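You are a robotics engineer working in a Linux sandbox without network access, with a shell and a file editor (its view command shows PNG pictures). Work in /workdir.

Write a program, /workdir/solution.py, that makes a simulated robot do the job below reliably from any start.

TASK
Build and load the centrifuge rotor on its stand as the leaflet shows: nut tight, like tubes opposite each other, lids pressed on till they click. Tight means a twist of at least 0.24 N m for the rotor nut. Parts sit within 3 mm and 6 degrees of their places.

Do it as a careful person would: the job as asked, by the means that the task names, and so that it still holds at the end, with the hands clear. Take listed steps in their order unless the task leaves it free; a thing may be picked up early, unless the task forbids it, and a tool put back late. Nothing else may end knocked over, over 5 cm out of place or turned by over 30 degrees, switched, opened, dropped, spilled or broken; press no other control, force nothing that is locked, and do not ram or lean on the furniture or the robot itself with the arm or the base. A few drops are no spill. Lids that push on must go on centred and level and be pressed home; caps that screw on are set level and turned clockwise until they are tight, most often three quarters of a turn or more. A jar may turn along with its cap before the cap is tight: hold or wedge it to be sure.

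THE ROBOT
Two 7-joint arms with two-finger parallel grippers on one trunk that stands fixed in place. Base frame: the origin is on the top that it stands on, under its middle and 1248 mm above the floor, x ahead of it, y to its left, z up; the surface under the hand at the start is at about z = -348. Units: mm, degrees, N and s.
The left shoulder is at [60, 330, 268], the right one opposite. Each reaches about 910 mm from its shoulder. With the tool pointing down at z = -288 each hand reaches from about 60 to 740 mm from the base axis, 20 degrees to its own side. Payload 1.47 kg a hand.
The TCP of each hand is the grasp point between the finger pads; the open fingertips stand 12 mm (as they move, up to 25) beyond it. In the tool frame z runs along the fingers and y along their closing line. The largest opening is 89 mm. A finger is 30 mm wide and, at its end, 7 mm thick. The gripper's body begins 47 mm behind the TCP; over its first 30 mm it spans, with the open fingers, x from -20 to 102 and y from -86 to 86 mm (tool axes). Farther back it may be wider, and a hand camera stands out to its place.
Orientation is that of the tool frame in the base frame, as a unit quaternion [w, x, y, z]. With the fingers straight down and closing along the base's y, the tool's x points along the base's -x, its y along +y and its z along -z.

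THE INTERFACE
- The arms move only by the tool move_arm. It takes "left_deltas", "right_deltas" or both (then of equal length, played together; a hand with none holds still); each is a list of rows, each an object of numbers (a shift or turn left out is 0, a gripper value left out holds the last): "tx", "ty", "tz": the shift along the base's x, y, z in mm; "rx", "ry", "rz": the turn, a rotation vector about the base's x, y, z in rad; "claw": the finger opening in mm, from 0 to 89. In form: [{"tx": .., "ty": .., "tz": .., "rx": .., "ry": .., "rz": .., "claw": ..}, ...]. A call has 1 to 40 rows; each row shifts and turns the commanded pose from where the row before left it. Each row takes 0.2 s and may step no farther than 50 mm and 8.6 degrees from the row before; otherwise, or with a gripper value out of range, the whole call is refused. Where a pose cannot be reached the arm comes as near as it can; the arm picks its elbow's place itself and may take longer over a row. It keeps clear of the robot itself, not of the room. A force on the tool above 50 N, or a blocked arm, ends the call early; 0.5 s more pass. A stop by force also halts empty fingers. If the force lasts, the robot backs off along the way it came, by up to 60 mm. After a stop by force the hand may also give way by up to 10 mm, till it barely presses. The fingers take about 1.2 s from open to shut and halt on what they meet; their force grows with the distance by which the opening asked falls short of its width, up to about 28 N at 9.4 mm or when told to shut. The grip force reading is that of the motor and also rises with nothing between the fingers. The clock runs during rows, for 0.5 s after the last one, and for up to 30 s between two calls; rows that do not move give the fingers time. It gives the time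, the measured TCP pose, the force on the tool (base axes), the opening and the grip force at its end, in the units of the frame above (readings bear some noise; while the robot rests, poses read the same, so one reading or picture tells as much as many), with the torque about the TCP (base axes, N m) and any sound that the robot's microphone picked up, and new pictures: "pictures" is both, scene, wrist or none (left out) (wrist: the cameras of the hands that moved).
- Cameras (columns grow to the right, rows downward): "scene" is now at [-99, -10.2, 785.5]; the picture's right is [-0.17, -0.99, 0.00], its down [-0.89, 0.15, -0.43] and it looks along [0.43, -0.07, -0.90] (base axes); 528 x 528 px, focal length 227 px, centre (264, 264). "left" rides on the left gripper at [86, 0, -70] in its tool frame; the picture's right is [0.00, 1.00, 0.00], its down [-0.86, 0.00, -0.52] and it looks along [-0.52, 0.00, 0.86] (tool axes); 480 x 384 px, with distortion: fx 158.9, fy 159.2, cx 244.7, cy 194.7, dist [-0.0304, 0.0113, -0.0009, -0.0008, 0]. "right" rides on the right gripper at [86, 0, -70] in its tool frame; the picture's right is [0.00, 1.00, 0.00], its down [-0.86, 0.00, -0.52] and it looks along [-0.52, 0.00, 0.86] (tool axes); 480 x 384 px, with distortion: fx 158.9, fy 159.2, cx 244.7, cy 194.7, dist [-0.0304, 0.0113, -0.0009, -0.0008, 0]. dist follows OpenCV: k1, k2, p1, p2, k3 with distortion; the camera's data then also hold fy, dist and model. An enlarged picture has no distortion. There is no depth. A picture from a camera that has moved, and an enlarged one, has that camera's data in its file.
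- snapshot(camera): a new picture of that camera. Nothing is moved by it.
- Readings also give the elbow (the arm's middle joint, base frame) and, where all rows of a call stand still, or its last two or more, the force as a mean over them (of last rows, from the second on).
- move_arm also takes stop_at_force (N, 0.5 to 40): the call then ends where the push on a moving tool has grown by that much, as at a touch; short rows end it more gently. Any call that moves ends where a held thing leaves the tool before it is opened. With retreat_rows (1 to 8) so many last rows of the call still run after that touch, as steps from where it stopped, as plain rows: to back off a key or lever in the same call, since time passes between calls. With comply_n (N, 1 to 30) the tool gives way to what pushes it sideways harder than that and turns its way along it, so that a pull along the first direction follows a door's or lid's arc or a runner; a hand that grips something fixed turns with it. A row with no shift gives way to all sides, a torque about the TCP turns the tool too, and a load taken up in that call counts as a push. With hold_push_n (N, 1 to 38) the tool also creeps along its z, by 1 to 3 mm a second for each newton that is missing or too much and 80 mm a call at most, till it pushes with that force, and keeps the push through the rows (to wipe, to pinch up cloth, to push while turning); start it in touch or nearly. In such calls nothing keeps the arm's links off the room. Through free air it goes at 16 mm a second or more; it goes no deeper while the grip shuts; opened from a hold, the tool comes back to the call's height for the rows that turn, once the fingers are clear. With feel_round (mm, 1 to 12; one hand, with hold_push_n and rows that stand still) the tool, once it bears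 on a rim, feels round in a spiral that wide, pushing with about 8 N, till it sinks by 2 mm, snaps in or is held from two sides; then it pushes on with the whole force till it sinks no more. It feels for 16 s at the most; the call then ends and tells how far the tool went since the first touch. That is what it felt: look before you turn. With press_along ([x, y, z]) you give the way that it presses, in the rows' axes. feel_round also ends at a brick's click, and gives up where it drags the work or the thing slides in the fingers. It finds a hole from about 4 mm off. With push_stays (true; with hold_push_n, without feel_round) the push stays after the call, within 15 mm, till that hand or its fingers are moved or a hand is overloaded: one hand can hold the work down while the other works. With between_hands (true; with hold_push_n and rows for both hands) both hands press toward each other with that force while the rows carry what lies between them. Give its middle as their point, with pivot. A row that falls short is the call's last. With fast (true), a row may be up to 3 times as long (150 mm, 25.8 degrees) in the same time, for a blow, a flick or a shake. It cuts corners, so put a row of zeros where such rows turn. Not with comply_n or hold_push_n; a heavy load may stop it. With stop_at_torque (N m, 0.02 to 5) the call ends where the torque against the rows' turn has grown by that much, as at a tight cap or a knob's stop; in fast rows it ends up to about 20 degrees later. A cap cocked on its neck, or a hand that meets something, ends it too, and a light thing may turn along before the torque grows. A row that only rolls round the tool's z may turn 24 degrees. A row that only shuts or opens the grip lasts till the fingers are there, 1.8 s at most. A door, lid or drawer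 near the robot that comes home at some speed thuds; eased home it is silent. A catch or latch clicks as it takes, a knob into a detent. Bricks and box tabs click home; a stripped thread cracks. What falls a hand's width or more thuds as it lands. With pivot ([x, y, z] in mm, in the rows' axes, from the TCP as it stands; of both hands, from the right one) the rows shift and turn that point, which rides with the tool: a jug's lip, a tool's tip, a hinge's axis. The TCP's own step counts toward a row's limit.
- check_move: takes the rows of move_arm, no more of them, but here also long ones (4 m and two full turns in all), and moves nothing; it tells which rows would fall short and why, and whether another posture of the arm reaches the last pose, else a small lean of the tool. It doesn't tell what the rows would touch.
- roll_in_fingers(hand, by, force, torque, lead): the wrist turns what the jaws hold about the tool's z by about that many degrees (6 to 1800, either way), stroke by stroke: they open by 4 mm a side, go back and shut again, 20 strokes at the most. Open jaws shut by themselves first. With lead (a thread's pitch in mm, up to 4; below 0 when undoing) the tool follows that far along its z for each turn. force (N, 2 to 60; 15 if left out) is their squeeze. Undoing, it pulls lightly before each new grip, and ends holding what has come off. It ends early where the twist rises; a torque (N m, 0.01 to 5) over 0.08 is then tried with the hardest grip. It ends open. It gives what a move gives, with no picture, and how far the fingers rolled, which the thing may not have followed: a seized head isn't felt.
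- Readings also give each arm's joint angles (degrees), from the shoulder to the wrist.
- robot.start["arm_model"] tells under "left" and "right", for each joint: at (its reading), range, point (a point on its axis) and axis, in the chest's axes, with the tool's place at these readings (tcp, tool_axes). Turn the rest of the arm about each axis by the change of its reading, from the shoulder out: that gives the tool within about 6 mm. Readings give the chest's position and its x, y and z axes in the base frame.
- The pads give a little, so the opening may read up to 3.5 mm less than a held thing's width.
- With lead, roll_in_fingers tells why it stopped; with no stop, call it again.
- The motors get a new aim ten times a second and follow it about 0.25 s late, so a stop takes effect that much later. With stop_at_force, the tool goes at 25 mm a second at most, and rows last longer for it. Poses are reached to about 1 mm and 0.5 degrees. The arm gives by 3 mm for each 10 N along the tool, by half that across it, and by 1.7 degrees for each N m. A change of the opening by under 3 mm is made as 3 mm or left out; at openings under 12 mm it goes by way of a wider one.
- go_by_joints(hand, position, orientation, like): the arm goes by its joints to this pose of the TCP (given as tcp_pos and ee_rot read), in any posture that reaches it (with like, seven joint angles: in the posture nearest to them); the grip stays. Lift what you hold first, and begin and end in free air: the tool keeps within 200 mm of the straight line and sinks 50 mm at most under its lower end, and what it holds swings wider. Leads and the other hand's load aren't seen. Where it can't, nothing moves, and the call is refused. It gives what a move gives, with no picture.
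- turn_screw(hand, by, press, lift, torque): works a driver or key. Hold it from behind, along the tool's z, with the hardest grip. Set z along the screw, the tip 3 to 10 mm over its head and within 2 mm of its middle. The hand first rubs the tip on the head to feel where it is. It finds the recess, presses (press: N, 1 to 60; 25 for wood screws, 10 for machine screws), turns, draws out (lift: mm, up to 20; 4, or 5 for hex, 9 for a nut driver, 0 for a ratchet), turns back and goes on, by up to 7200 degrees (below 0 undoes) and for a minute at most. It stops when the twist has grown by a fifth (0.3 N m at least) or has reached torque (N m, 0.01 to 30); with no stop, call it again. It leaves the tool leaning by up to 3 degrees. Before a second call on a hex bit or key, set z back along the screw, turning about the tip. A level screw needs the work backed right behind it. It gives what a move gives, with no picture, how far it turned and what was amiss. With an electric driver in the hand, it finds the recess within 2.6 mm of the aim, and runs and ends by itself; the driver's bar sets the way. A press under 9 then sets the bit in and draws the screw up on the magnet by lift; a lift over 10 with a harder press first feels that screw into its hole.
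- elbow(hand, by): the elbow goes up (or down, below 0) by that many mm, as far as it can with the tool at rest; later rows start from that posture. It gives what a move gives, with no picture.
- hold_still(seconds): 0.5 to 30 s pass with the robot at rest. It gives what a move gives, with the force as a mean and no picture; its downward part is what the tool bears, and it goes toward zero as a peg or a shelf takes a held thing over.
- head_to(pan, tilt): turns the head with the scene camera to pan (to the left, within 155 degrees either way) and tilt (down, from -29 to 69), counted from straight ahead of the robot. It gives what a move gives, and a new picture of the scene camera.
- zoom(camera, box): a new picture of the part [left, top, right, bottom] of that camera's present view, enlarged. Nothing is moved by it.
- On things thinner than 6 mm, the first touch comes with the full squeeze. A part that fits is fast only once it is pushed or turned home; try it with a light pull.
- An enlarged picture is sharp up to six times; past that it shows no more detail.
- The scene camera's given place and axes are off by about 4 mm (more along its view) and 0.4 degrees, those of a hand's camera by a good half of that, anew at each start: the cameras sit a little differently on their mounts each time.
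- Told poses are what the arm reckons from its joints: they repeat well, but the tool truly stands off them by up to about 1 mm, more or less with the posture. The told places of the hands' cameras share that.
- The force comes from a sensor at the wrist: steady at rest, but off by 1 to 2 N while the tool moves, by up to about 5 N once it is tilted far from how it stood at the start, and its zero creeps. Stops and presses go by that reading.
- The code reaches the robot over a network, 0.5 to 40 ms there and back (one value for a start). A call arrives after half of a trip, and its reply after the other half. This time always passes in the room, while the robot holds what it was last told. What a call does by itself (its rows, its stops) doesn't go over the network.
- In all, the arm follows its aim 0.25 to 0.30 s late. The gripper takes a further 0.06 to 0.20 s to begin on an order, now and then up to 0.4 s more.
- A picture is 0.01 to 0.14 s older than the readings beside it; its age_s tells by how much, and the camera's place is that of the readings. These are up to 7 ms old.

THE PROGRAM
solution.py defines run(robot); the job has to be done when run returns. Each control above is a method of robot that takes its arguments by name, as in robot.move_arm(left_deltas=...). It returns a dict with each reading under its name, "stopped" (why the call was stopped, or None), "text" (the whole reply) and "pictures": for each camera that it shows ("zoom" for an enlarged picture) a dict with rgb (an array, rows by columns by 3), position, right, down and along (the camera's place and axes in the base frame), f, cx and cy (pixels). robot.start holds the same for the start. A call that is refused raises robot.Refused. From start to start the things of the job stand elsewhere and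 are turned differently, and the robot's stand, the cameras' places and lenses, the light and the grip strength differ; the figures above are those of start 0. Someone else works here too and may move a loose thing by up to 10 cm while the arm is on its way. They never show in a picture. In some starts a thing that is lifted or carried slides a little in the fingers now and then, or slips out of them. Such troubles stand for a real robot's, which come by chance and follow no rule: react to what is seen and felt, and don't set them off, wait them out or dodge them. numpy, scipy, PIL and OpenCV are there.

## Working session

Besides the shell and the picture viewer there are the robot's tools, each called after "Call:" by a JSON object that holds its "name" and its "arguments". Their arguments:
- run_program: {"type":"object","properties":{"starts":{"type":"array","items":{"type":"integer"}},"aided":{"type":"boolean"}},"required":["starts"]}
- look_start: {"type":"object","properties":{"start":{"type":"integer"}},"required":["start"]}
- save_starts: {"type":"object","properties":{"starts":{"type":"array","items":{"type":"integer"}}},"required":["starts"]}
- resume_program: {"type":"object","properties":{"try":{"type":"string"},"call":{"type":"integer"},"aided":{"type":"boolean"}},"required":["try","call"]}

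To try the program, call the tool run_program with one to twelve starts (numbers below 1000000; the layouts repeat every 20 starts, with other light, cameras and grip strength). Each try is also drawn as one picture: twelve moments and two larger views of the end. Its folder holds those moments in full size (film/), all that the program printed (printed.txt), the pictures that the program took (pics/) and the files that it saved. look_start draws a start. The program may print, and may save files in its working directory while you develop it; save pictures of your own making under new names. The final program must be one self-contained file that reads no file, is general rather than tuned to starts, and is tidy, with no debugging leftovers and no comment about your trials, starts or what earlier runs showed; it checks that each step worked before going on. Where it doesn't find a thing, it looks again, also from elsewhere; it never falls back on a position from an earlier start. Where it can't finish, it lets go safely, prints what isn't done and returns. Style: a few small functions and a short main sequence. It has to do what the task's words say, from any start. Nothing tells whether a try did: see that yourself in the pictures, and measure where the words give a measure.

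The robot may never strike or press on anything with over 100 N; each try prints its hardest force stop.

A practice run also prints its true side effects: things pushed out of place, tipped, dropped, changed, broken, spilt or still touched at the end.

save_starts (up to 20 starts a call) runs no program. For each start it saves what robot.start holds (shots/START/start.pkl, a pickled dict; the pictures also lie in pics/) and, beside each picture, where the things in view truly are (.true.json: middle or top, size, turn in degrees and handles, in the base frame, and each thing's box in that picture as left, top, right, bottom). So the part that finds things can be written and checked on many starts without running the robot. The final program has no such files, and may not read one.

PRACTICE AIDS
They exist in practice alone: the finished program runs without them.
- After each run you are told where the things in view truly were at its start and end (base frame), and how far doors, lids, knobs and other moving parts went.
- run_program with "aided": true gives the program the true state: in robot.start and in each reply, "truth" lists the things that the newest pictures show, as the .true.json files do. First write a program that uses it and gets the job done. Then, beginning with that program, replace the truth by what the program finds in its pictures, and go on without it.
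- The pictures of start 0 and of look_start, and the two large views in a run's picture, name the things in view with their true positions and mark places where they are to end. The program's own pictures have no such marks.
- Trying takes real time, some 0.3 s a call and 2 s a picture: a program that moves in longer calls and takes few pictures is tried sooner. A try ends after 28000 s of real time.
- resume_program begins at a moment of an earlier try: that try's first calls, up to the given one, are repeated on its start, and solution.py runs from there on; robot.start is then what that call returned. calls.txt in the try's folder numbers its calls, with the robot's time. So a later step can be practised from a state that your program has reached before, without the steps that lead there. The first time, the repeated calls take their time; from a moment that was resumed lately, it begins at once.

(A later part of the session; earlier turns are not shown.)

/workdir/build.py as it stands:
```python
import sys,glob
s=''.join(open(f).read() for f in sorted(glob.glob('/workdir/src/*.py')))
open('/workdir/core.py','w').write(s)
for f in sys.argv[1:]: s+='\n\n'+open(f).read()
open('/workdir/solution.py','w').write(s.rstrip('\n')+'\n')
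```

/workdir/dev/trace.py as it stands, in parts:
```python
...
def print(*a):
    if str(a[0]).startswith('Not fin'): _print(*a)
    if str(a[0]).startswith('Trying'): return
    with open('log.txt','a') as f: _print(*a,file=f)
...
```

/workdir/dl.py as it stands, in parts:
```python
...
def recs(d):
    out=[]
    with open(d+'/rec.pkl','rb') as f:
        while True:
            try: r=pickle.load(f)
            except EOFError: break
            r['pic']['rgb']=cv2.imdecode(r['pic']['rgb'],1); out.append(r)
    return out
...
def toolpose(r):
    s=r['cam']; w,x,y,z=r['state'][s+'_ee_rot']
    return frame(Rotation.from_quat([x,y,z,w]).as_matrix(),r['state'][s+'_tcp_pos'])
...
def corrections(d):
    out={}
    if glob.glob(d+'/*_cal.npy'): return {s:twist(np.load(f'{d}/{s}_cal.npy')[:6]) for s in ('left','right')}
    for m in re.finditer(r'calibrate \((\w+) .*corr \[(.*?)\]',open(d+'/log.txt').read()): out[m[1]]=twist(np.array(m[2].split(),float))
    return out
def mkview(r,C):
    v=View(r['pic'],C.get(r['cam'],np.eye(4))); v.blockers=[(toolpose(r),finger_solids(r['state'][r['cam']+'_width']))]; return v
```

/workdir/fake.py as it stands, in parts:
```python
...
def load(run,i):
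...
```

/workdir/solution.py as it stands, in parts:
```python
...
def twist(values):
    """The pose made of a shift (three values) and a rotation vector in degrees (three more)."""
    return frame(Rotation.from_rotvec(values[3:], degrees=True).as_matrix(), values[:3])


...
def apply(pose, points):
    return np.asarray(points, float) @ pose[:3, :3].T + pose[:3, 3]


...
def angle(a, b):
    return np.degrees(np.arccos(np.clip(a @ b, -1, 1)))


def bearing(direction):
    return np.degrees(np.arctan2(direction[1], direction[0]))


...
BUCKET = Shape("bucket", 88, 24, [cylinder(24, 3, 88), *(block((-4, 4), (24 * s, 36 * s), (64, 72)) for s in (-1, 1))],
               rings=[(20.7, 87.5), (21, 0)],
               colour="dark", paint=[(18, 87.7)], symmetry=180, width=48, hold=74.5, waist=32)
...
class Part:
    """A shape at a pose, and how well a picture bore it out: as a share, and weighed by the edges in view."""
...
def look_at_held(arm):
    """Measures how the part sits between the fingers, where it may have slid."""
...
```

```bash
cd /workdir && sed -n '296,316p;575,600p' runs/029_start125/state.txt | cut -c1-200; cat dev/trace.py; cat show.py; cat dev/rec.py
```

```text
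296 move_arm fetch 553.1 [381.2, 499.5, 30.5] 88.8 0.1 [-0.3, -0.1, -0.1] [273.3, -446.1, -250.8] 47.9 26.9 [0.1, 0.7, -0.2]
297 move_arm fetch 555.3 [381.2, 499.4, 30.5] 88.8 0.0 [-0.2, -0.1, 0.0] [272.8, -445.6, -180.2] 47.9 27.0 [0.2, 0.7, -1.3]
298 go_by_joints  556.5 [381.2, 499.4, 30.6] 88.8 0.1 [-0.3, 0.0, -0.1] [272.4, -445.7, -111.7] 47.9 27.3 [0.3, 0.8, -1.2]
299 go_by_joints  558.3 [381.2, 499.5, 30.5] 88.8 0.0 [-0.3, 0.1, -0.1] [311.1, -445.4, -37.6] 47.9 27.6 [0.4, 0.7, -1.5]
300 go_by_joints  559.7 [381.1, 499.7, 30.5] 88.8 0.0 [-0.2, 0.0, -0.1] [406.6, -409.7, -41.9] 47.9 27.2 [0.2, 0.4, -1.4]
301 go_by_joints  561.0 [380.9, 500.1, 30.5] 88.8 0.1 [-0.4, 0.0, 0.1] [473.9, -317.8, -35.8] 47.9 27.9 [0.4, 0.2, -1.4]
302 go_by_joints  562.8 [380.9, 500.1, 30.4] 88.8 0.0 [-0.3, 0.1, -0.2] [443.5, -94.1, -28.6] 47.9 27.1 [0.1, 0.3, -1.6]
303 go_by_joints  564.4 [380.9, 500.0, 30.5] 88.8 0.1 [-0.3, 0.0, -0.1] [313.0, -0.8, -37.5] 47.5 26.0 [0.3, 0.5, -1.6]
304 go_by_joints  565.3 [381.0, 499.9, 30.5] 88.8 0.1 [-0.1, 0.1, -0.1] [313.7, -1.0, -72.1] 47.5 25.8 [0.3, 0.1, -1.5]
305 move_arm  566.1 [381.0, 499.9, 30.5] 88.8 0.2 [-0.3, 0.0, -0.1] [313.0, -1.5, -72.5] 47.5 26.3 [0.6, 0.4, -1.5]
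306 zoom look_at_held None None None None None None None None None
307 zoom measure None None None None None None None None None
308 move_arm lower_into_seat 567.4 [381.0, 499.9, 30.5] 88.8 0.1 [-0.2, 0.1, 0.0] [314.0, 34.1, -70.2] 47.5 26.6 [0.4, 0.2, -2.0]
309 move_arm lower_into_seat 570.4 [381.0, 499.9, 30.5] 88.8 0.0 [-0.2, 0.1, -0.1] [312.4, 34.4, -125.0] 47.5 25.7 [0.5, 0.2, -1.4]
310 move_arm lower_into_seat 571.4 [381.0, 499.9, 30.5] 88.8 0.0 [-0.2, 0.0, -0.2] [313.6, 34.6, -133.9] 47.5 26.3 [0.1, 0.5, -1.5]
311 move_arm lower_into_seat 575.6 [381.0, 499.9, 30.5] 88.8 0.0 [-0.1, 0.1, -0.1] [313.9, 34.9, -211.2] 47.2 25.9 [1.2, 0.8, -0.8]
312 move_arm lower_into_seat 592.8 [381.0, 499.9, 30.5] 88.8 0.1 [-0.3, 0.2, -0.2] [304.5, 37.1, -214.2] 46.9 23.9 [10.0, -3.8, 6.5]
313 move_arm  594.6 [381.0, 499.9, 30.5] 88.8 0.1 [-0.2, 0.2, -0.1] [304.6, 37.1, -214.3] 62.4 0.1 [0.4, 0.4, -0.4]
314 move_arm  596.1 [381.0, 499.9, 30.5] 88.8 0.0 [-0.3, 0.1, -0.1] [292.5, 35.7, -173.3] 62.4 0.1 [0.5, 0.3, -0.3]
315 move_arm  596.9 [381.0, 499.9, 30.5] 88.8 0.1 [-0.3, 0.1, -0.3] [302.4, 35.5, -169.4] 62.4 0.0 [0.6, 0.7, -0.1]
316 move_arm  598.5 [381.0, 499.9, 30.5] 88.8 0.0 [-0.2, 0.0, -0.2] [302.8, 35.2, -169.5] 88.8 0.0 [0.7, 0.4, -0.1]
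575 zoom examine None None None None None None None None None
576 go_by_joints  1022.8 [292.6, 401.5, -84.8] 88.8 0.2 [0.1, -0.1, 0.1] [379.9, -500.7, 31.9] 88.8 0.2 [0.2, 0.4, -0.4]
577 go_by_joints  1023.9 [311.0, 402.2, -37.7] 88.8 0.1 [-0.2, -0.2, 0.1] [379.9, -500.7, 31.9] 88.8 0.2 [0.0, 0.6, -0.3]
578 go_by_joints  1025.0 [354.5, 385.6, -41.9] 88.8 0.1 [0.3, -0.3, 0.2] [379.9, -500.8, 31.9] 88.8 0.0 [0.1, 0.6, -0.4]
579 go_by_joints  1026.1 [391.3, 362.9, -31.0] 88.8 0.1 [-0.2, -0.1, 0.0] [379.9, -500.7, 31.9] 88.8 0.0 [0.1, 0.5, -0.4]
580 move_arm  1026.9 [391.2, 363.3, -31.4] 88.8 0.1 [0.1, -0.3, 0.1] [379.9, -500.7, 31.9] 88.8 0.1 [0.1, 0.5, -0.4]
581 zoom  None None None None None None None None None
582 go_by_joints examine 1044.8 [356.5, 401.7, -41.9] 88.8 0.0 [0.4, -0.1, 0.4] [379.9, -500.6, 31.9] 88.8 0.0 [0.1, 0.5, -0.3]
583 go_by_joints examine 1046.0 [312.6, 436.9, -38.1] 88.8 0.1 [0.1, -0.2, 0.5] [379.9, -500.6, 31.9] 88.8 0.1 [0.1, 0.5, -0.4]
584 go_by_joints examine 1047.0 [312.7, 437.2, -85.4] 88.8 0.0 [-0.3, 0.0, 0.3] [379.9, -500.7, 31.9] 88.8 0.1 [0.0, 0.3, -0.4]
585 go_by_joints examine 1048.0 [312.3, 437.0, -132.6] 88.8 0.0 [0.1, -0.3, 0.2] [379.9, -500.7, 31.9] 88.8 0.1 [0.0, 0.4, -0.3]
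586 move_arm examine 1048.7 [312.2, 436.1, -131.7] 88.8 0.0 [0.0, 0.1, 0.4] [379.9, -500.7, 31.9] 88.8 0.0 [0.0, 0.5, -0.3]
587 zoom examine None None None None None None None None None
588 go_by_joints examine 1049.8 [312.8, 435.9, -85.1] 88.8 0.1 [0.3, 0.0, 0.3] [379.9, -500.7, 31.9] 88.8 0.1 [0.1, 0.3, -0.3]
589 go_by_joints examine 1050.9 [311.9, 436.2, -38.3] 88.8 0.0 [0.1, 0.0, 0.0] [379.9, -500.7, 31.9] 88.8 0.0 [0.0, 0.5, -0.4]
590 go_by_joints examine 1052.5 [311.3, 537.4, -38.0] 88.8 0.2 [0.0, -0.4, 0.4] [380.0, -500.5, 31.9] 88.8 0.1 [0.1, 0.5, -0.4]
591 go_by_joints examine 1053.5 [261.3, 537.0, -85.7] 88.8 0.1 [0.2, 0.0, 0.5] [379.9, -500.7, 31.9] 88.8 0.1 [0.0, 0.5, -0.3]
592 go_by_joints examine 1054.5 [217.1, 539.0, -130.5] 88.4 0.0 [10.5, 0.6, 3.3] [379.9, -500.7, 31.9] 88.8 0.1 [0.4, 0.2, -0.5]
593 move_arm examine 1055.3 [217.3, 540.0, -130.2] 88.4 0.1 [19.1, 1.4, 5.5] [379.9, -500.8, 31.9] 88.8 0.0 [0.3, 0.3, -0.5]
594 move_arm examine 1056.4 [213.2, 551.6, -129.5] 85.1 0.1 [0.2, 1.3, 0.3] [380.1, -500.3, 32.0] 88.8 0.1 [0.4, 0.5, -0.5]
595 go_by_joints examine 1061.8 [261.8, 551.4, -84.0] 85.5 0.0 [0.0, 0.0, 0.4] [379.8, -500.9, 32.0] 88.8 0.0 [0.4, 0.3, -0.3]
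596 go_by_joints examine 1063.6 [309.7, 550.8, -38.2] 85.5 0.0 [0.1, 0.3, 0.2] [379.9, -500.8, 32.0] 88.8 0.1 [0.2, 0.2, -0.2]
597 go_by_joints examine 1066.2 [311.2, 439.7, -38.5] 85.5 0.1 [-0.1, -0.1, 0.5] [379.9, -500.7, 32.0] 88.8 0.1 [0.3, 0.3, -0.3]
598 go_by_joints examine 1067.3 [274.6, 439.6, -84.8] 85.5 0.0 [0.0, 0.1, 0.3] [379.9, -500.8, 32.0] 88.8 0.1 [0.3, 0.2, -0.2]
599 go_by_joints examine 1068.4 [237.6, 438.9, -132.6] 85.5 0.0 [0.2, -0.2, 0.4] [379.9, -500.8, 32.0] 88.8 0.1 [0.3, 0.1, -0.1]
600 move_arm examine 1069.2 [238.0, 439.0, -132.3] 85.5 0.0 [0.4, -0.2, 0.3] [379.9, -500.8, 32.0] 88.8 0.0 [0.2, 0.1, -0.2]
np.set_printoptions(suppress=True,precision=2,linewidth=220)
_NAMES={'rotor stand':STAND,'rotor yoke':YOKE,'rotor nut':NUT,'rotor bucket':BUCKET,'slim bore adapter':SLIM_ADAPTER,'wide bore adapter':WIDE_ADAPTER,'slim culture tube':SLIM_TUBE,'wide culture tube':WIDE_TUBE,'bucket lid':LID}
_R=[None]
_print=print
def print(*a):
    if str(a[0]).startswith('Not fin'): _print(*a)
    if str(a[0]).startswith('Trying'): return
    with open('log.txt','a') as f: _print(*a,file=f)
def _six(p): return np.r_[p[:3,3],Rotation.from_matrix(p[:3,:3]).as_rotvec(degrees=True)]
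def _f(v):
    if isinstance(v,np.ndarray): return str(_six(v)) if v.shape==(4,4) else (str(v) if v.size<8 else '..')
    if isinstance(v,Part): return f'<{v.shape.name} {_six(v.pose)} r{v.rating:.2f}>'
    if isinstance(v,Step): return f'[{v.shape.name}]'
    if isinstance(v,Shape): return v.name
    if isinstance(v,Arm): return v.side
    if isinstance(v,float): return '%.2f'%v
    if isinstance(v,(tuple,list)): return '('+' '.join(_f(x) for x in v)+')' if len(v)<7 and not any(isinstance(x,tuple) and len(x)==2 for x in v) else ('('+' '.join(_f(x) for x in v[:4])+')' if isinstance(v[0],Part) else '')
    if isinstance(v,(int,str)) or v is None: return str(v)
    return ''
def _wrap(owner,name,after=None):
    fn=owner[name] if isinstance(owner,dict) else getattr(owner,name)
    def w(*a,**k):
        r=_R[0]; old=r.tag; r.tag=name
        try: out=fn(*a,**k)
        finally: r.tag=old
        print(f'#{r.n} {name}',_f(a),'->',_f(out),after(*a) if after else ''); return out
    if isinstance(owner,dict): owner[name]=w
    else: setattr(owner,name,w)
_g=globals()
_wrap(_g,'find_stand'); _wrap(_g,'refind'); _wrap(_g,'calibrate',lambda a,s:f'corr {_six(a.correction)} stand {_six(a.stand)} edge {a.room.edge:.1f}')
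_wrap(Workplace,'survey',lambda p,*a:'\n   '+'\n   '.join(_f(x)+('' if x in p.known(x.shape) else ' extra') for x in sorted(p.loose,key=lambda x:x.shape.name)))
_wrap(Workplace,'suspects'); _wrap(Workplace,'examine',lambda p,s:_f(p.near(s,70)))
_wrap(_g,'approach'); _wrap(_g,'put_down')
_wrap(_g,'fetch',lambda p,*s:' '.join(f'{_f(a.held)} w{a.opening} q{np.degrees(a.joints).round()}' for a in p.arms if a.held))
_wrap(_g,'look_at_held',lambda a:_f(a.held)); _wrap(_g,'measure',lambda p,a,s,sp:'nominal '+_f(a.stand@s.seat))
_wrap(_g,'lower_into_seat',lambda a,s,g:'short %.1f'%((a.pose@a.held.pose)[2,3]-g[2,3]-s.proud))
for _n in ('tighten','press_home','reach_for'): _wrap(_g,_n)
_si=Setback.__init__
def _sinit(s,*a): print(f'#{_R[0].n} !!',*a); _si(s,*a)
Setback.__init__=_sinit
_run=run
_steps=leaflet()
def leaflet(): return _steps[_RESUME[1]:_RESUME[2]] if _RESUME else _steps
_complete=complete
def complete(place,step):
    i=_steps.index(step)
    _pk.dump(dict(n=_R[0].n,loose=[(p.shape.name,p.pose,p.rating) for p in place.loose],seats=[s.put for s in _steps],sites=place.sites,active=place.arms.index(place.active),rack=place.rack,stand=place.stand,room=vars(place.room),
        arms=[(a.correction,a.stand,a.mount,a.lens,a.size) for a in place.arms],start={k:v for k,v in place.arms[0].robot.start.items()}),open(f'state{i}.pkl','wb'))
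    print(f'== step {i} {step.shape.name} at call {_R[0].n}')
    return _complete(place,step)
try: _RESUME
except NameError: _RESUME=None
if _RESUME:
    def _init(s,robot):
        d=_pk.load(open(f'/workdir/{_RESUME[0]}/state{_RESUME[1]}.pkl','rb')); robot.start=d['start']; robot.n=d['n']
        s.arms=[Arm(robot,x) for x in ('left','right')]; now=robot.hold_still(seconds=0.5); s.room=Room(**d['room']); s.stand=d['stand']; s.rack=d['rack']; s.tried=[]; s.snags=[]; s.sites=d['sites']; s.active=s.arms[d['active']]
        for a,x in zip(s.arms,d['arms']): a.correction,a.stand,a.mount,a.lens,a.size=x; a.room=s.room; a.note(now)
        names={x.name:x for x in KIT}; s.loose=[Part(names[n],p,r) for n,p,r in d['loose']]; s.built=_steps[:_RESUME[1]]
        for st,seat in zip(_steps,d['seats']): st.put=seat
        s.survey=s.take_bearings=lambda:None
    Workplace.__init__=_init
def run(robot):
    _R[0]=Rec(robot)
    try: _run(_R[0])
    except Exception as e:
        import traceback; print(traceback.format_exc()); _print('CRASH',repr(e)[:200]); raise SystemExit(1)
    finally: _print('calls',_R[0].n,'real',round(_tm.time()-_R[0].t0),'cpu',round(_tm.process_time()))
"""show.py rundir cols n1 n2-n3 ...: recorded pictures with the printed fits"""
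from dl import *
import sys
d=sys.argv[1]; R=recs(d); C=corrections(d) or corrections(open(d+'/solution.py').read().split("_RESUME=('")[1].split("'")[0]); txt=open(d+'/log.txt').read().split('\n')
want=set()
for a in sys.argv[3:]:
    lo,hi=(a.split('-')*2)[:2]; want|=set(range(int(lo),int(hi)+1))
names={s.name:s for s in (*KIT,STAND)}; ims=[]
for r in R:
    if r['n'] in want:
        items=[]
        v=mkview(r,C) if r['cam']!='scene' else View(r['pic'])
        for l in txt:
            if l.startswith(f"#{r['n']} "):
                for m in re.finditer(r'<([a-z ]+) \[(.*?)\]',l):
                    P=twist(np.array(m[2].split(),float)); items.append((names[m[1]],toolpose(r)@P if 'held' in l else P))
        im=draw(r['pic'],v,items); cv2.putText(im,f"{r['n']} {r['tag']}",(4,14),0,.5,(0,255,255),1); ims.append(im)
        if r['truth'] and r['cam']!='scene':
            T=toolpose(r); t=min(r['truth'],key=lambda t:np.linalg.norm(np.array(t['centre'])-apply(T,[0,0,50]))); print(r['n'],r['tag'],'tcp',T[:3,3],'yaw %.1f'%np.degrees(np.arctan2(T[1,0],T[0,0])),t['name'],t['centre'],t['yaw'],t['tilt'])
mont(ims,int(sys.argv[2]),'view/m.png')
import pickle as _pk, time as _tm
class Rec:
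    """dev: records pictures + truth."""
    def __init__(s, robot):
        s.r=robot; s.Refused=robot.Refused; s.start=robot.start; s.log=[]; s.tag=''; s.state={}; s.n=0; s.t0=_tm.time(); s._t=None
    def __getattr__(s, name):
        f=getattr(s.r,name)
        def call(**k):
            try: r=f(**k)
            except s.Refused as e: print(f'#{s.n} refused',name,e); raise
            if s.n>1600: raise RuntimeError('dev cap')
            s.n+=1; s.truth=r.get('truth') or getattr(s,'_t',None); s._t=s.truth
            s.state.update({a:b for a,b in r.items() if a.startswith(('left_','right_','time'))})
            with open('state.txt','a') as o: o.write(f"{s.n} {name} {s.tag} {r.get('time')} "+' '.join(str(r.get(a+b)) for a in ('left','right') for b in ('_tcp_pos','_width','_finger_force','_ft_force'))+'\n')
            odd=[l for l in r['text'].split('\n') if name!='zoom' and not l.startswith(('left','right','chest','head','time','hardest','stops')) and 'as much as was asked' not in l and l.strip()]
            if odd: print(f'#{s.n}   {name}:',' | '.join(odd)[:400])
            for cam,p in (r.get('pictures') or {}).items():
                p=dict(p); p['rgb']=cv2.imencode('.png',p['rgb'])[1]
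                with open('rec.pkl','ab') as o: _pk.dump(dict(n=s.n,tag=s.tag,cam=k.get('camera',cam),pic=p,truth=r.get('truth'),state=dict(s.state)),o)
            return r
        return call
```

```bash
cd /workdir && export OMP_NUM_THREADS=1 OPENBLAS_NUM_THREADS=1; python3 show.py runs/029_start125 3 306 307 317 324 581 587 | cut -c1-200; sed -n '1458,1468p;1488,1497p' runs/029_start125/state.txt | cut -c1-130
```

```text
306 look_at_held tcp [313.   -1.5 -72.5] yaw 90.2 rotor bucket [313.0, -4.0, -128.0] 172.0 2
307 measure tcp [313.   -1.5 -72.5] yaw 90.2 rotor bucket [313.0, -4.0, -128.0] 172.0 2
317 measure tcp [ 302.8   35.2 -169.5] yaw 90.3 rotor bucket [305.0, 34.0, -268.0] 166.0 4
324 measure tcp [ 346.8   31.6 -104.6] yaw 0.1 rotor nut [384.0, 35.0, -226.0] -74.0 0
581  tcp [391.2 363.3 -31.4] yaw -0.1 slim culture tube [376.0, 455.0, -283.0] 90.0 0
587 examine tcp [ 312.2  436.1 -131.7] yaw 0.0 slim culture tube [264.0, 455.0, -283.0] 90.0 0
1458 go_by_joints examine 2390.5 [308.9, 485.0, -132.7] 88.8 0.1 [-0.5, 0.1, 0.7] [380.3, -500.2, 31.8] 88.4 0.0 [-0.6, -0.2, -0.7
1459 move_arm examine 2391.2 [309.7, 484.0, -131.5] 88.8 0.1 [-0.4, 0.0, 0.5] [380.3, -500.1, 31.8] 88.4 0.1 [-0.4, -0.2, -0.7]
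1460 zoom examine None None None None None None None None None
1461 go_by_joints examine 2392.5 [310.1, 483.8, -84.7] 88.8 0.1 [-0.2, 0.1, 0.7] [380.3, -500.1, 31.8] 88.4 0.1 [-0.5, -0.3, -0.9]
1462 go_by_joints examine 2393.5 [310.5, 484.1, -38.4] 88.8 0.1 [-0.3, 0.2, 0.7] [380.3, -500.1, 31.8] 88.4 0.1 [-0.4, -0.2, -0.8]
1463 go_by_joints examine 2395.9 [310.7, 585.5, -37.9] 88.8 0.0 [-0.3, -0.3, 0.6] [380.3, -500.0, 31.8] 88.4 0.2 [-0.5, -0.3, -0.8
1464 go_by_joints examine 2396.9 [260.0, 584.9, -85.5] 88.8 0.1 [0.0, 0.0, 0.4] [380.3, -500.1, 31.7] 88.4 0.0 [-0.4, 0.0, -0.9]
1465 go_by_joints examine 2397.9 [216.5, 587.1, -130.2] 88.1 0.0 [13.1, 2.4, 4.1] [380.3, -500.2, 31.8] 88.4 0.1 [-0.3, 0.0, -0.3]
1466 move_arm examine 2399.1 [213.5, 594.7, -128.1] 85.1 0.0 [1.9, 0.2, 1.8] [380.4, -499.8, 31.8] 88.4 0.1 [-0.7, -0.1, -0.6]
1467 go_by_joints  2403.9 [262.7, 594.6, -82.9] 85.1 0.1 [-0.1, 0.1, 0.5] [380.2, -500.3, 31.8] 88.4 0.0 [-0.6, -0.1, -0.4]
1468 go_by_joints  2404.8 [310.9, 594.4, -37.8] 85.1 0.1 [-0.3, 0.1, 0.6] [380.3, -500.2, 31.8] 88.4 0.1 [-0.5, -0.1, -0.3]
1488 go_by_joints examine 2442.4 [289.0, 445.5, -132.3] 85.1 0.1 [-0.2, -0.4, 0.7] [380.3, -500.2, 31.7] 88.4 0.0 [-0.6, -0.3, -0.
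1489 move_arm examine 2443.2 [287.7, 446.7, -132.1] 85.1 0.1 [-0.2, -0.7, 0.7] [380.2, -500.2, 31.7] 88.4 0.2 [-0.7, -0.5, -0.4]
1490 zoom examine None None None None None None None None None
1491 go_by_joints examine 2444.3 [298.7, 446.6, -84.6] 85.1 0.1 [-0.4, -0.2, 0.2] [380.3, -500.2, 31.7] 88.4 0.1 [-0.6, -0.4, -0.4
1492 go_by_joints examine 2445.5 [310.9, 446.3, -38.1] 85.1 0.1 [-0.3, 0.0, 0.5] [380.3, -500.2, 31.7] 88.4 0.1 [-0.5, -0.4, -0.2]
1493 go_by_joints examine 2447.2 [311.3, 546.5, -38.6] 85.1 0.2 [-0.1, -0.1, 0.6] [380.3, -500.0, 31.7] 88.4 0.1 [-0.6, -0.4, -0.4
1494 go_by_joints examine 2448.2 [249.7, 546.7, -85.3] 85.1 0.1 [-0.4, 0.0, 0.6] [380.2, -500.2, 31.7] 88.4 0.1 [-0.6, -0.4, -0.3]
1495 go_by_joints examine 2449.2 [217.1, 551.0, -111.8] 85.1 0.1 [0.4, 0.0, 1.1] [380.5, -499.7, 31.7] 88.4 0.0 [-0.3, -0.1, 0.1]
1496 go_by_joints  2455.8 [263.4, 550.7, -75.3] 85.1 0.0 [-0.3, 0.0, 0.7] [380.3, -500.1, 31.7] 88.4 0.0 [-0.2, 0.1, -0.1]
1497 go_by_joints  2456.8 [310.0, 551.1, -38.1] 85.1 0.1 [-0.6, -0.2, 1.1] [380.3, -500.2, 31.8] 88.4 0.1 [-0.2, 0.1, 0.0]
```

View /workdir/view/m.png

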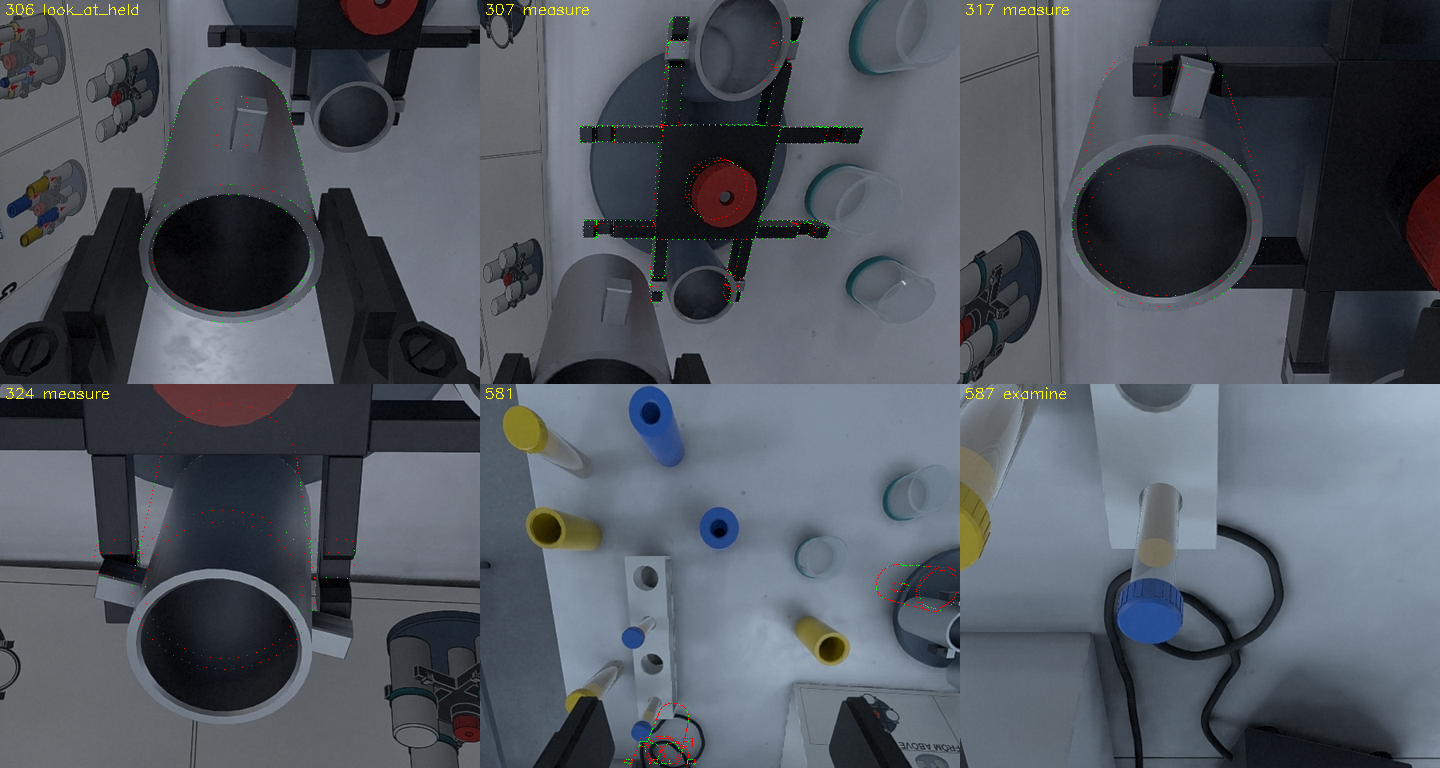

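View /workdir/runs/029_start125/film.png

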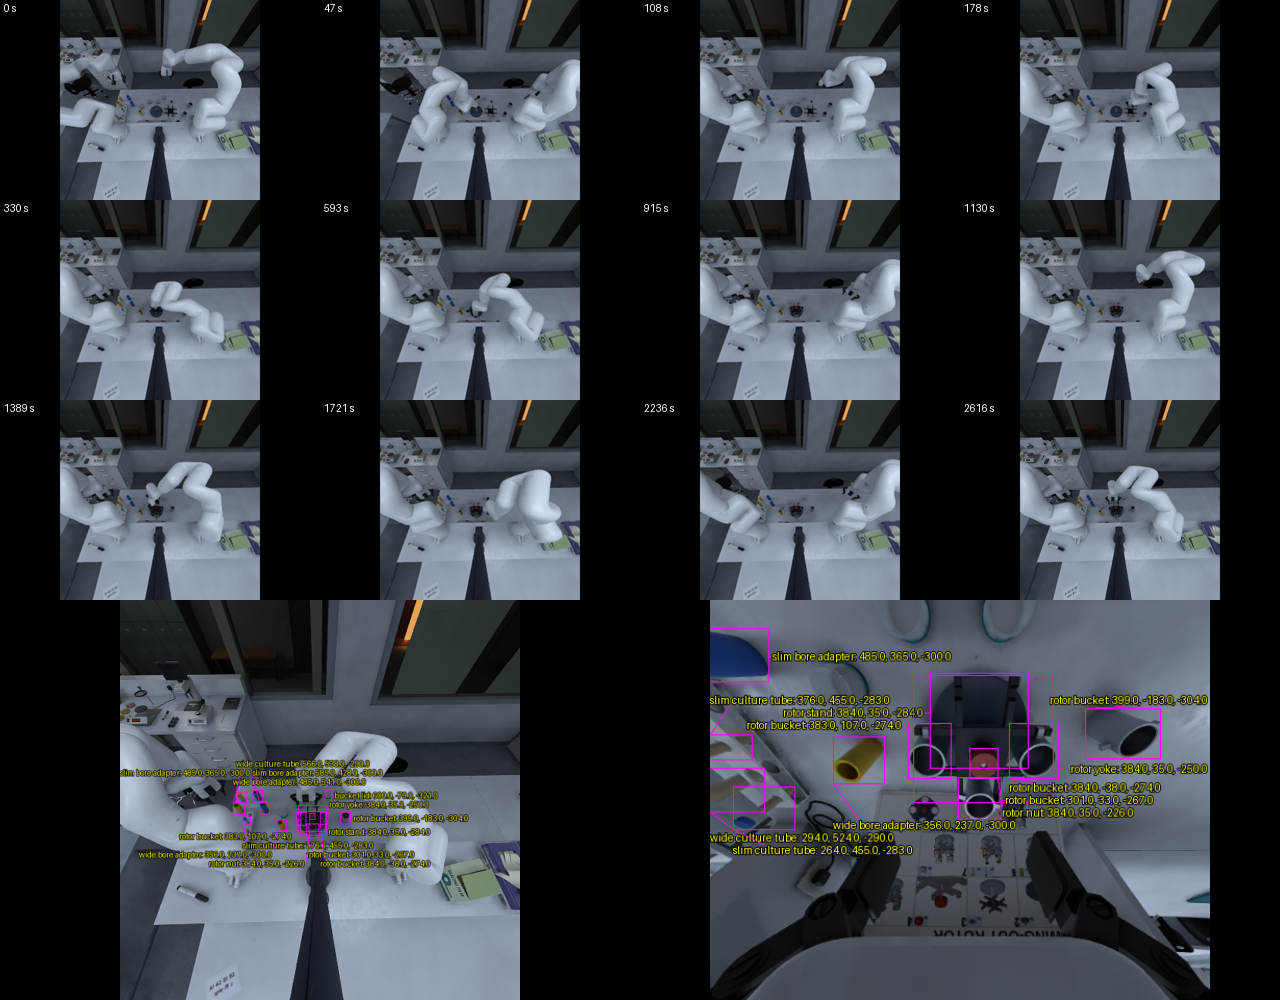

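```bash
cd /workdir && cat > t_stray.py <<'EOF'
import glob,re,numpy as np,sys
for d in sorted(glob.glob('runs/027_*')+glob.glob('runs/029_*')+[x for a in sys.argv[1:] for x in glob.glob(f'runs/{a}_*')]):
    S={}
    for l in open(d+'/state.txt'):
        p=l.split(); v=re.findall(r'\[(.*?)\]',l)
        if len(v)==4: S[int(p[0])]=(p[1],p[2],[np.array(x.split(','),float) for x in v])
    for l in open(d+'/log.txt'):
        m=re.match(r'#(\d+) lower_into_seat \((\w+) \[([a-z ]+)\].*short (.*)',l)
        if m:
            n=int(m[1]); k=0 if m[2]=='left' else 2; i=n
            while S.get(i-1,('',''))[1]=='lower_into_seat': i-=1
            st=np.linalg.norm((S[n][2][k]-S[i][2][k])[:2]); sh=float(m[4])
            if (st>2.5 or sh>2) and sh<20: print(d[5:],n,m[3],'short',sh,'stray %.1f'%st,'calls',n-i+1,'F',S[n][2][k+1])
EOF
python3 t_stray.py
```

```text
027_start101 431 bucket short 4.7 stray 0.9 calls 4 F [ 2.3 -0.8 -2.1]
027_start101 465 bucket short 5.2 stray 0.3 calls 4 F [-0.2 -0.8 -1.6]
027_start103 452 bucket short 0.4 stray 4.2 calls 5 F [ 0.3 -0.8  1.1]
027_start105 240 bucket short 0.2 stray 2.8 calls 4 F [-0.1 -0.6 -0.4]
027_start106 342 bucket short 4.6 stray 0.7 calls 4 F [0.2 0.  0.5]
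027_start107 299 bucket short 2.9 stray 0.4 calls 4 F [ 0.1 -1.3 -1.2]
027_start109 347 bucket short 4.3 stray 2.0 calls 4 F [ 3.   0.6 -2.1]
029_start125 312 bucket short 5.0 stray 10.0 calls 5 F [10.  -3.8  6.5]
029_start127 635 slim tube short 1.9 stray 5.0 calls 4 F [-0.5 -0.5 -0.3]
029_start129 402 bucket short 4.2 stray 0.9 calls 4 F [ 0.6  0.8 -1.1]
029_start131 315 bucket short 3.8 stray 0.7 calls 4 F [ 0.5  0.3 -1.8]
029_start141 310 bucket short 4.2 stray 1.4 calls 4 F [ 2.3  0.  -1.7]
```

```bash
cd /workdir && cat dl.py; cat t_held.py; cat chk.py; cat t_sim.py; cat fake.py
```

```text
import pickle, numpy as np, cv2, glob
from core import *
from mont import mont
np.set_printoptions(suppress=True,precision=2,linewidth=200)
def recs(d):
    out=[]
    with open(d+'/rec.pkl','rb') as f:
        while True:
            try: r=pickle.load(f)
            except EOFError: break
            r['pic']['rgb']=cv2.imdecode(r['pic']['rgb'],1); out.append(r)
    return out
def draw(pic,view,items,gam=1.3):
    im=(255*(pic['rgb'][:,:,::-1]/255.)**(1/gam)).astype(np.uint8).copy()
    for sh,pose in items:
        _,px,n=view.edges(sh,pose)
        if len(px)==0: continue
        o,t=view.offsets(px,n)
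        for p,g in zip(px,t*np.exp(-o**2/2)):
            im[int(round(p[1])),int(round(p[0]))]=(0,255,0) if g>.3 else (0,0,255)
    return im
def toolpose(r):
    s=r['cam']; w,x,y,z=r['state'][s+'_ee_rot']
    return frame(Rotation.from_quat([x,y,z,w]).as_matrix(),r['state'][s+'_tcp_pos'])
SH={'rotor stand':STAND,'rotor yoke':YOKE,'rotor nut':NUT,'rotor bucket':BUCKET,'slim bore adapter':SLIM_ADAPTER,'wide bore adapter':WIDE_ADAPTER,'slim culture tube':SLIM_TUBE,'wide culture tube':WIDE_TUBE,'bucket lid':LID}
def tpose(t): return at(turn(Z,t['yaw']),[*t['centre'][:2],t['foot_top_z'][0]])
def alltruth(R):
    th={}
    for r in R:
        for t in r['truth'] or []: th[(t['name'],tuple(t['centre']))]=t
    return list(th.values())
import re
def corrections(d):
    out={}
    if glob.glob(d+'/*_cal.npy'): return {s:twist(np.load(f'{d}/{s}_cal.npy')[:6]) for s in ('left','right')}
    for m in re.finditer(r'calibrate \((\w+) .*corr \[(.*?)\]',open(d+'/log.txt').read()): out[m[1]]=twist(np.array(m[2].split(),float))
    return out
def mkview(r,C):
    v=View(r['pic'],C.get(r['cam'],np.eye(4))); v.blockers=[(toolpose(r),finger_solids(r['state'][r['cam']+'_width']))]; return v
import sys; sys.path.insert(0,'/workdir')
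from dl import *
from types import SimpleNamespace as NS
import time
H=pickle.load(open('held.pkl','rb')); names={s.name:s for s in KIT}; TN={v.name:k for k,v in SH.items()}
from collections import defaultdict
rat=defaultdict(list); t0=time.time()
for h in H:
    if sys.argv[1:] and h['name'] not in sys.argv[1:]: continue
    r=h['r']; T=toolpose(r); sh=names[h['name']]; v=mkview(r,h['C'])
    arm=NS(pose=T,held=Part(sh,h['prior']),look=lambda *a:v); look_at_held(arm); P=T@arm.held.pose; mid=apply(P,sh.height/2*Z)
    rat[sh.name].append((h['rating'],arm.held.rating))
    c=[t for t in r['truth'] or [] if t['name']==TN[sh.name]]
    t=min(c,key=lambda t:np.linalg.norm(t['centre']-mid)) if c else None
    if t is not None and np.linalg.norm(t['centre']-mid)>45: t=None
    d=arm.held.pose[:3,3]-h['fit'][:3,3]; tilt=angle(P[:3,2],Z)
    if np.abs(d).max()>1.6 or t and abs(tilt-t['tilt'])>1.8: print(h['d'][5:],r['n'],sh.name,'foot moved',d,'tilt %.1f'%tilt,'r %.2f -> %.2f'%(h['rating'],arm.held.rating),(t['tilt'],T[:3,:3].T@(mid-t['centre'])) if t else '')
for k,x in rat.items(): print(k,np.percentile(x,[0,10,50],axis=0).T.ravel())
print(time.time()-t0)
"""chk.py NNN : per start: snaps, nut stop, setbacks, last lid truths"""
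import sys,glob,re,pickle,os
for d in sorted(glob.glob(f'runs/{sys.argv[1]}_*')):
    t=open(d+'/log.txt').read()
    sb=[re.sub(r'\[.*','',l.replace('!! ','').replace('the ',''))[:60] for l in t.split('\n') if '!!' in l]
    lids={}
    with open(d+'/rec.pkl','rb') as f:
        while True:
            try: r=pickle.load(f)
            except EOFError: break
            for x in r['truth'] or []:
                if x['name']=='bucket lid' and (abs(x['centre'][2]+209)<8 or abs(x['centre'][2]-139)<8): lids[tuple(round(c/30) for c in x['centre'][:2])]=(x['centre'][2],x['tilt'])
    print(d[5:],'snaps',t.count('snap'),'tight',t.count('rose to the torque'),'thud',t.count('thud'),'refused',t.count('refused'),'lids',list(lids.values()),sb)
"""offline: whole motion sequence from a saved state with a kinematic fake robot"""
import sys,time
from fake import *
class Done(Exception): pass
def nolook(arm): raise Done
core.look_at_held=nolook
for run in sys.argv[1:]:
    rb,pl,steps=load(run,0); t0=time.time()
    import os
    for k in range(1,18):
        if os.path.exists(f'runs/{run}/state{k}.pkl'):
            for n,p,r in pickle.load(open(f'runs/{run}/state{k}.pkl','rb'))['loose']:
                q=Part({x.name:x for x in KIT}[n],p,r)
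                if not pl.near(q) and len(pl.known(q.shape))<KIT[q.shape] and not q.tilt(): pl.loose.append(q)
    for i,step in enumerate(steps):
        sh=step.shape
        if not pl.known(sh): print('no',sh.name); pl.built.append(step); continue
        for attempt in range(4):
            cost,arm,grip,part=min([(*choose_grip(pl,part,step),part) for part in pl.known(sh)],key=lambda c:c[0]); rb.gap=99; n0=rb.n; msg=''; tool=part.pose@grip; q=q2=0
            pl.tried.append((arm,tool))
            try:
                pl.use(arm); arm.travel(tool,180-grip[2,3]); arm.glide(tool); q=np.degrees(arm.joints); arm.held=Part(sh,inverse(grip)); rb.st[arm.side+'_width']=sh.width; rb.st['text']=''; arm.glide(shift(z=70)@arm.pose)
                try: hover(pl,arm,step)
                except Done: pass
                t=aligned(arm.stand@step.seat,arm.pose@arm.held.pose,sh.symmetry)@grip; arm.glide(shift(z=HOVER-step.seat[2,3])@t); arm.glide(t); q2=np.degrees(arm.joints); arm.glide(arm.pose@shift(z=-45))
            except Setback as e: msg=str(e)
            arm.held=None
            if msg or cost>8 or rb.gap<15 or len(sys.argv)==2: print(f'  {sh.name} {part.pose[:2,3]} {arm.side} cost {cost:.1f} yaw {bearing(tool[:3,0]):.0f} lean {np.degrees(np.arcsin(tool[2,0])):.0f} gap {rb.gap:.0f} legs {rb.n-n0} {q} {q2} {msg}')
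            if not msg: break
        pl.loose.remove(part); pl.built.append(step)
    print(run,'legs',rb.n,'cpu %.0f'%(time.time()-t0))
    if len(sys.argv)==2:
        for a in pl.arms: a.park(); print(np.degrees(a.joints))
"""offline kinematic stand-in, built from a saved run state"""
from core import *
import core,pickle
np.set_printoptions(suppress=True,precision=0,linewidth=200)
class Fake:
    class Refused(Exception): pass
    def __init__(s,start): s.start=start; s.st=dict(start); s.ch={x:Chain(start,x) for x in('left','right')}; s.n=0; s.gap=99; s.path=[]
    def put(s,side,pose,q):
        x,y,z,w=Rotation.from_matrix(pose[:3,:3]).as_quat(); s.st.update({side+'_ee_rot':[w,x,y,z],side+'_tcp_pos':pose[:3,3].copy(),side+'_joint angles':np.degrees(q),'stopped':None})
        s.gap=min(s.gap,s.arms[side].clearance(q[None])[0]); s.path.append((side,q)); return dict(s.st)
    def go_by_joints(s,hand,position,orientation,like):
        s.n+=1; w,x,y,z=orientation; return s.put(hand,frame(Rotation.from_quat([x,y,z,w]).as_matrix(),position),np.radians(like))
    def move_arm(s,**k):
        side='left' if 'left_deltas' in k else 'right'; a=s.arms[side]; P=a.pose.copy(); q=a.joints
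        for r in k[side+'_deltas']:
            if 'tx' not in r: continue
            P[:3,3]+=[r['tx'],r['ty'],r['tz']]; P[:3,:3]=Rotation.from_rotvec([r['rx'],r['ry'],r['rz']]).as_matrix()@P[:3,:3]
            (q,),(ok,)=a.chain.solve(P,[q])
            s.put(side,P if ok else a.chain.forward(q[None])[0][0],q)
        return dict(s.st,stopped=None)
def load(run,i):
    d=pickle.load(open(f'runs/{run}/state{i}.pkl','rb')); rb=Fake(d['start']); s=Workplace.__new__(Workplace)
    s.arms=[Arm(rb,x) for x in('left','right')]; rb.arms={a.side:a for a in s.arms}
    s.room=Room(**d['room']); s.stand=d['stand']; s.rack=d['rack']; s.tried=[]; s.snags=[]; s.sites=d['sites']; s.active=s.arms[d['active']]
    for a,x in zip(s.arms,d['arms']): a.correction,a.stand,a.mount,a.lens,a.size=x; a.room=s.room
    if hasattr(s,'link'): s.link()
    steps=leaflet(); names={x.name:x for x in KIT}; s.loose=[Part(names[n],p,r) for n,p,r in d['loose']]; s.built=steps[:i]
    for st,seat in zip(steps,d['seats']): st.put=seat
    return rb,s,steps
```

```bash
cd /workdir && export OMP_NUM_THREADS=1 OPENBLAS_NUM_THREADS=1; cat mk_held.py; python3 build.py >/dev/null; cp final_v1.py solution.py; cat > t_spin_data.py <<'EOF'
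from dl import *
out=[]
for d in sorted(glob.glob('runs/027_*')+glob.glob('runs/029_*')+glob.glob('runs/024_*')):
    C=corrections(d); R={r['n']:r for r in recs(d) if r['tag']=='look_at_held'}; prior=None
    for l in open(d+'/log.txt'):
        m=re.match(r'#(\d+) (fetch|look_at_held) .*<([a-z ]+) \[([^\]]*)\] r([\d.]+)>[^<]*$',l)
        if not m: continue
        P=twist(np.array(m[4].split(),float))
        if m[2]=='look_at_held' and m[3]=='bucket' and int(m[1]) in R: out.append(dict(d=d,r=R[int(m[1])],C=C,prior=prior,fit=P,rating=float(m[5])))
        prior=P
pickle.dump(out,open('spin.pkl','wb')); print(len(out))
EOF
python3 t_spin_data.py; cat > t_spin.py <<'EOF'
from dl import *
import sys
from types import SimpleNamespace as NS
E=[]
for h in pickle.load(open('spin.pkl','rb')):
    r=h['r']; T=toolpose(r); v=mkview(r,h['C'])
    arm=NS(pose=T,held=Part(BUCKET,h['prior']),look=lambda *a:v); look_at_held(arm); P=T@arm.held.pose; mid=apply(P,44*Z)
    c=[t for t in r['truth'] or [] if t['name']=='rotor bucket' and np.linalg.norm(t['centre']-mid)<25]
    if not c or c[0]['tilt']>30: continue
    t=c[0]; e=lambda P:(bearing(P[:3,0])-t['yaw']+90)%180-90
    E.append((e(T@h['prior']),e(T@h['fit']),e(P)))
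    if max(map(abs,E[-1]))>2.5: print(h['d'][5:],r['n'],'prior %.1f old %.1f new %.1f'%E[-1],'tilt',t['tilt'],'%.1f'%angle(P[:3,2],Z),'r %.2f %.2f'%(h['rating'],arm.held.rating))
E=np.abs(E); print(len(E),np.percentile(E,[50,90,100],axis=0))
EOF
python3 t_spin.py
```

```text
from dl import *
import glob
out=[]
for d in sorted(glob.glob('runs/018_*')+glob.glob('runs/024_*')):
    C=corrections(d); txt=open(d+'/log.txt').read().split('\n'); prior=None; info={}
    for l in txt:
        m=re.match(r'#(\d+) fetch .*-> (left|right) <([a-z ]+) \[(.*?)\]',l)
        if m: prior=(m[3],twist(np.array(m[4].split(),float)))
        m=re.match(r'#(\d+) look_at_held .*<([a-z ]+) \[(.*?)\] r([\d.]+)',l)
        if m: P=twist(np.array(m[3].split(),float)); info[int(m[1])]=(m[2],prior[1],P,float(m[4])); prior=(m[2],P)
    for r in recs(d):
        if r['n'] in info and r['tag']=='look_at_held':
            out.append(dict(d=d,r=r,C=C,name=info[r['n']][0],prior=info[r['n']][1],fit=info[r['n']][2],rating=info[r['n']][3]))
pickle.dump(out,open('held.pkl','wb')); print(len(out))
160
024_start12 371 prior -9.0 old -9.2 new -9.2 tilt 0 0.2 r 0.59 0.59
024_start14 266 prior -2.6 old 0.1 new 0.1 tilt 0 0.2 r 0.61 0.61
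024_start14 335 prior 5.2 old 1.1 new 1.1 tilt 0 0.2 r 0.57 0.57
024_start21 343 prior 5.0 old 3.1 new 2.4 tilt 1 0.7 r 0.83 0.81
024_start21 358 prior 2.6 old 1.4 new 1.3 tilt 6 6.0 r 0.84 0.78
024_start21 421 prior -3.5 old 0.2 new -0.7 tilt 0 0.6 r 0.79 0.76
027_start100 300 prior -3.1 old 0.7 new 0.7 tilt 0 0.1 r 0.65 0.65
029_start125 306 prior 8.0 old 8.1 new 8.2 tilt 2 2.4 r 0.59 0.59
029_start125 773 prior -2.9 old 0.0 new -0.0 tilt 2 1.7 r 0.65 0.65
029_start141 305 prior 0.9 old 2.5 new 2.5 tilt 0 0.2 r 0.82 0.82
160 [[0.28 0.29 0.34]
 [1.2  1.37 1.17]
 [8.96 9.22 9.17]]
```

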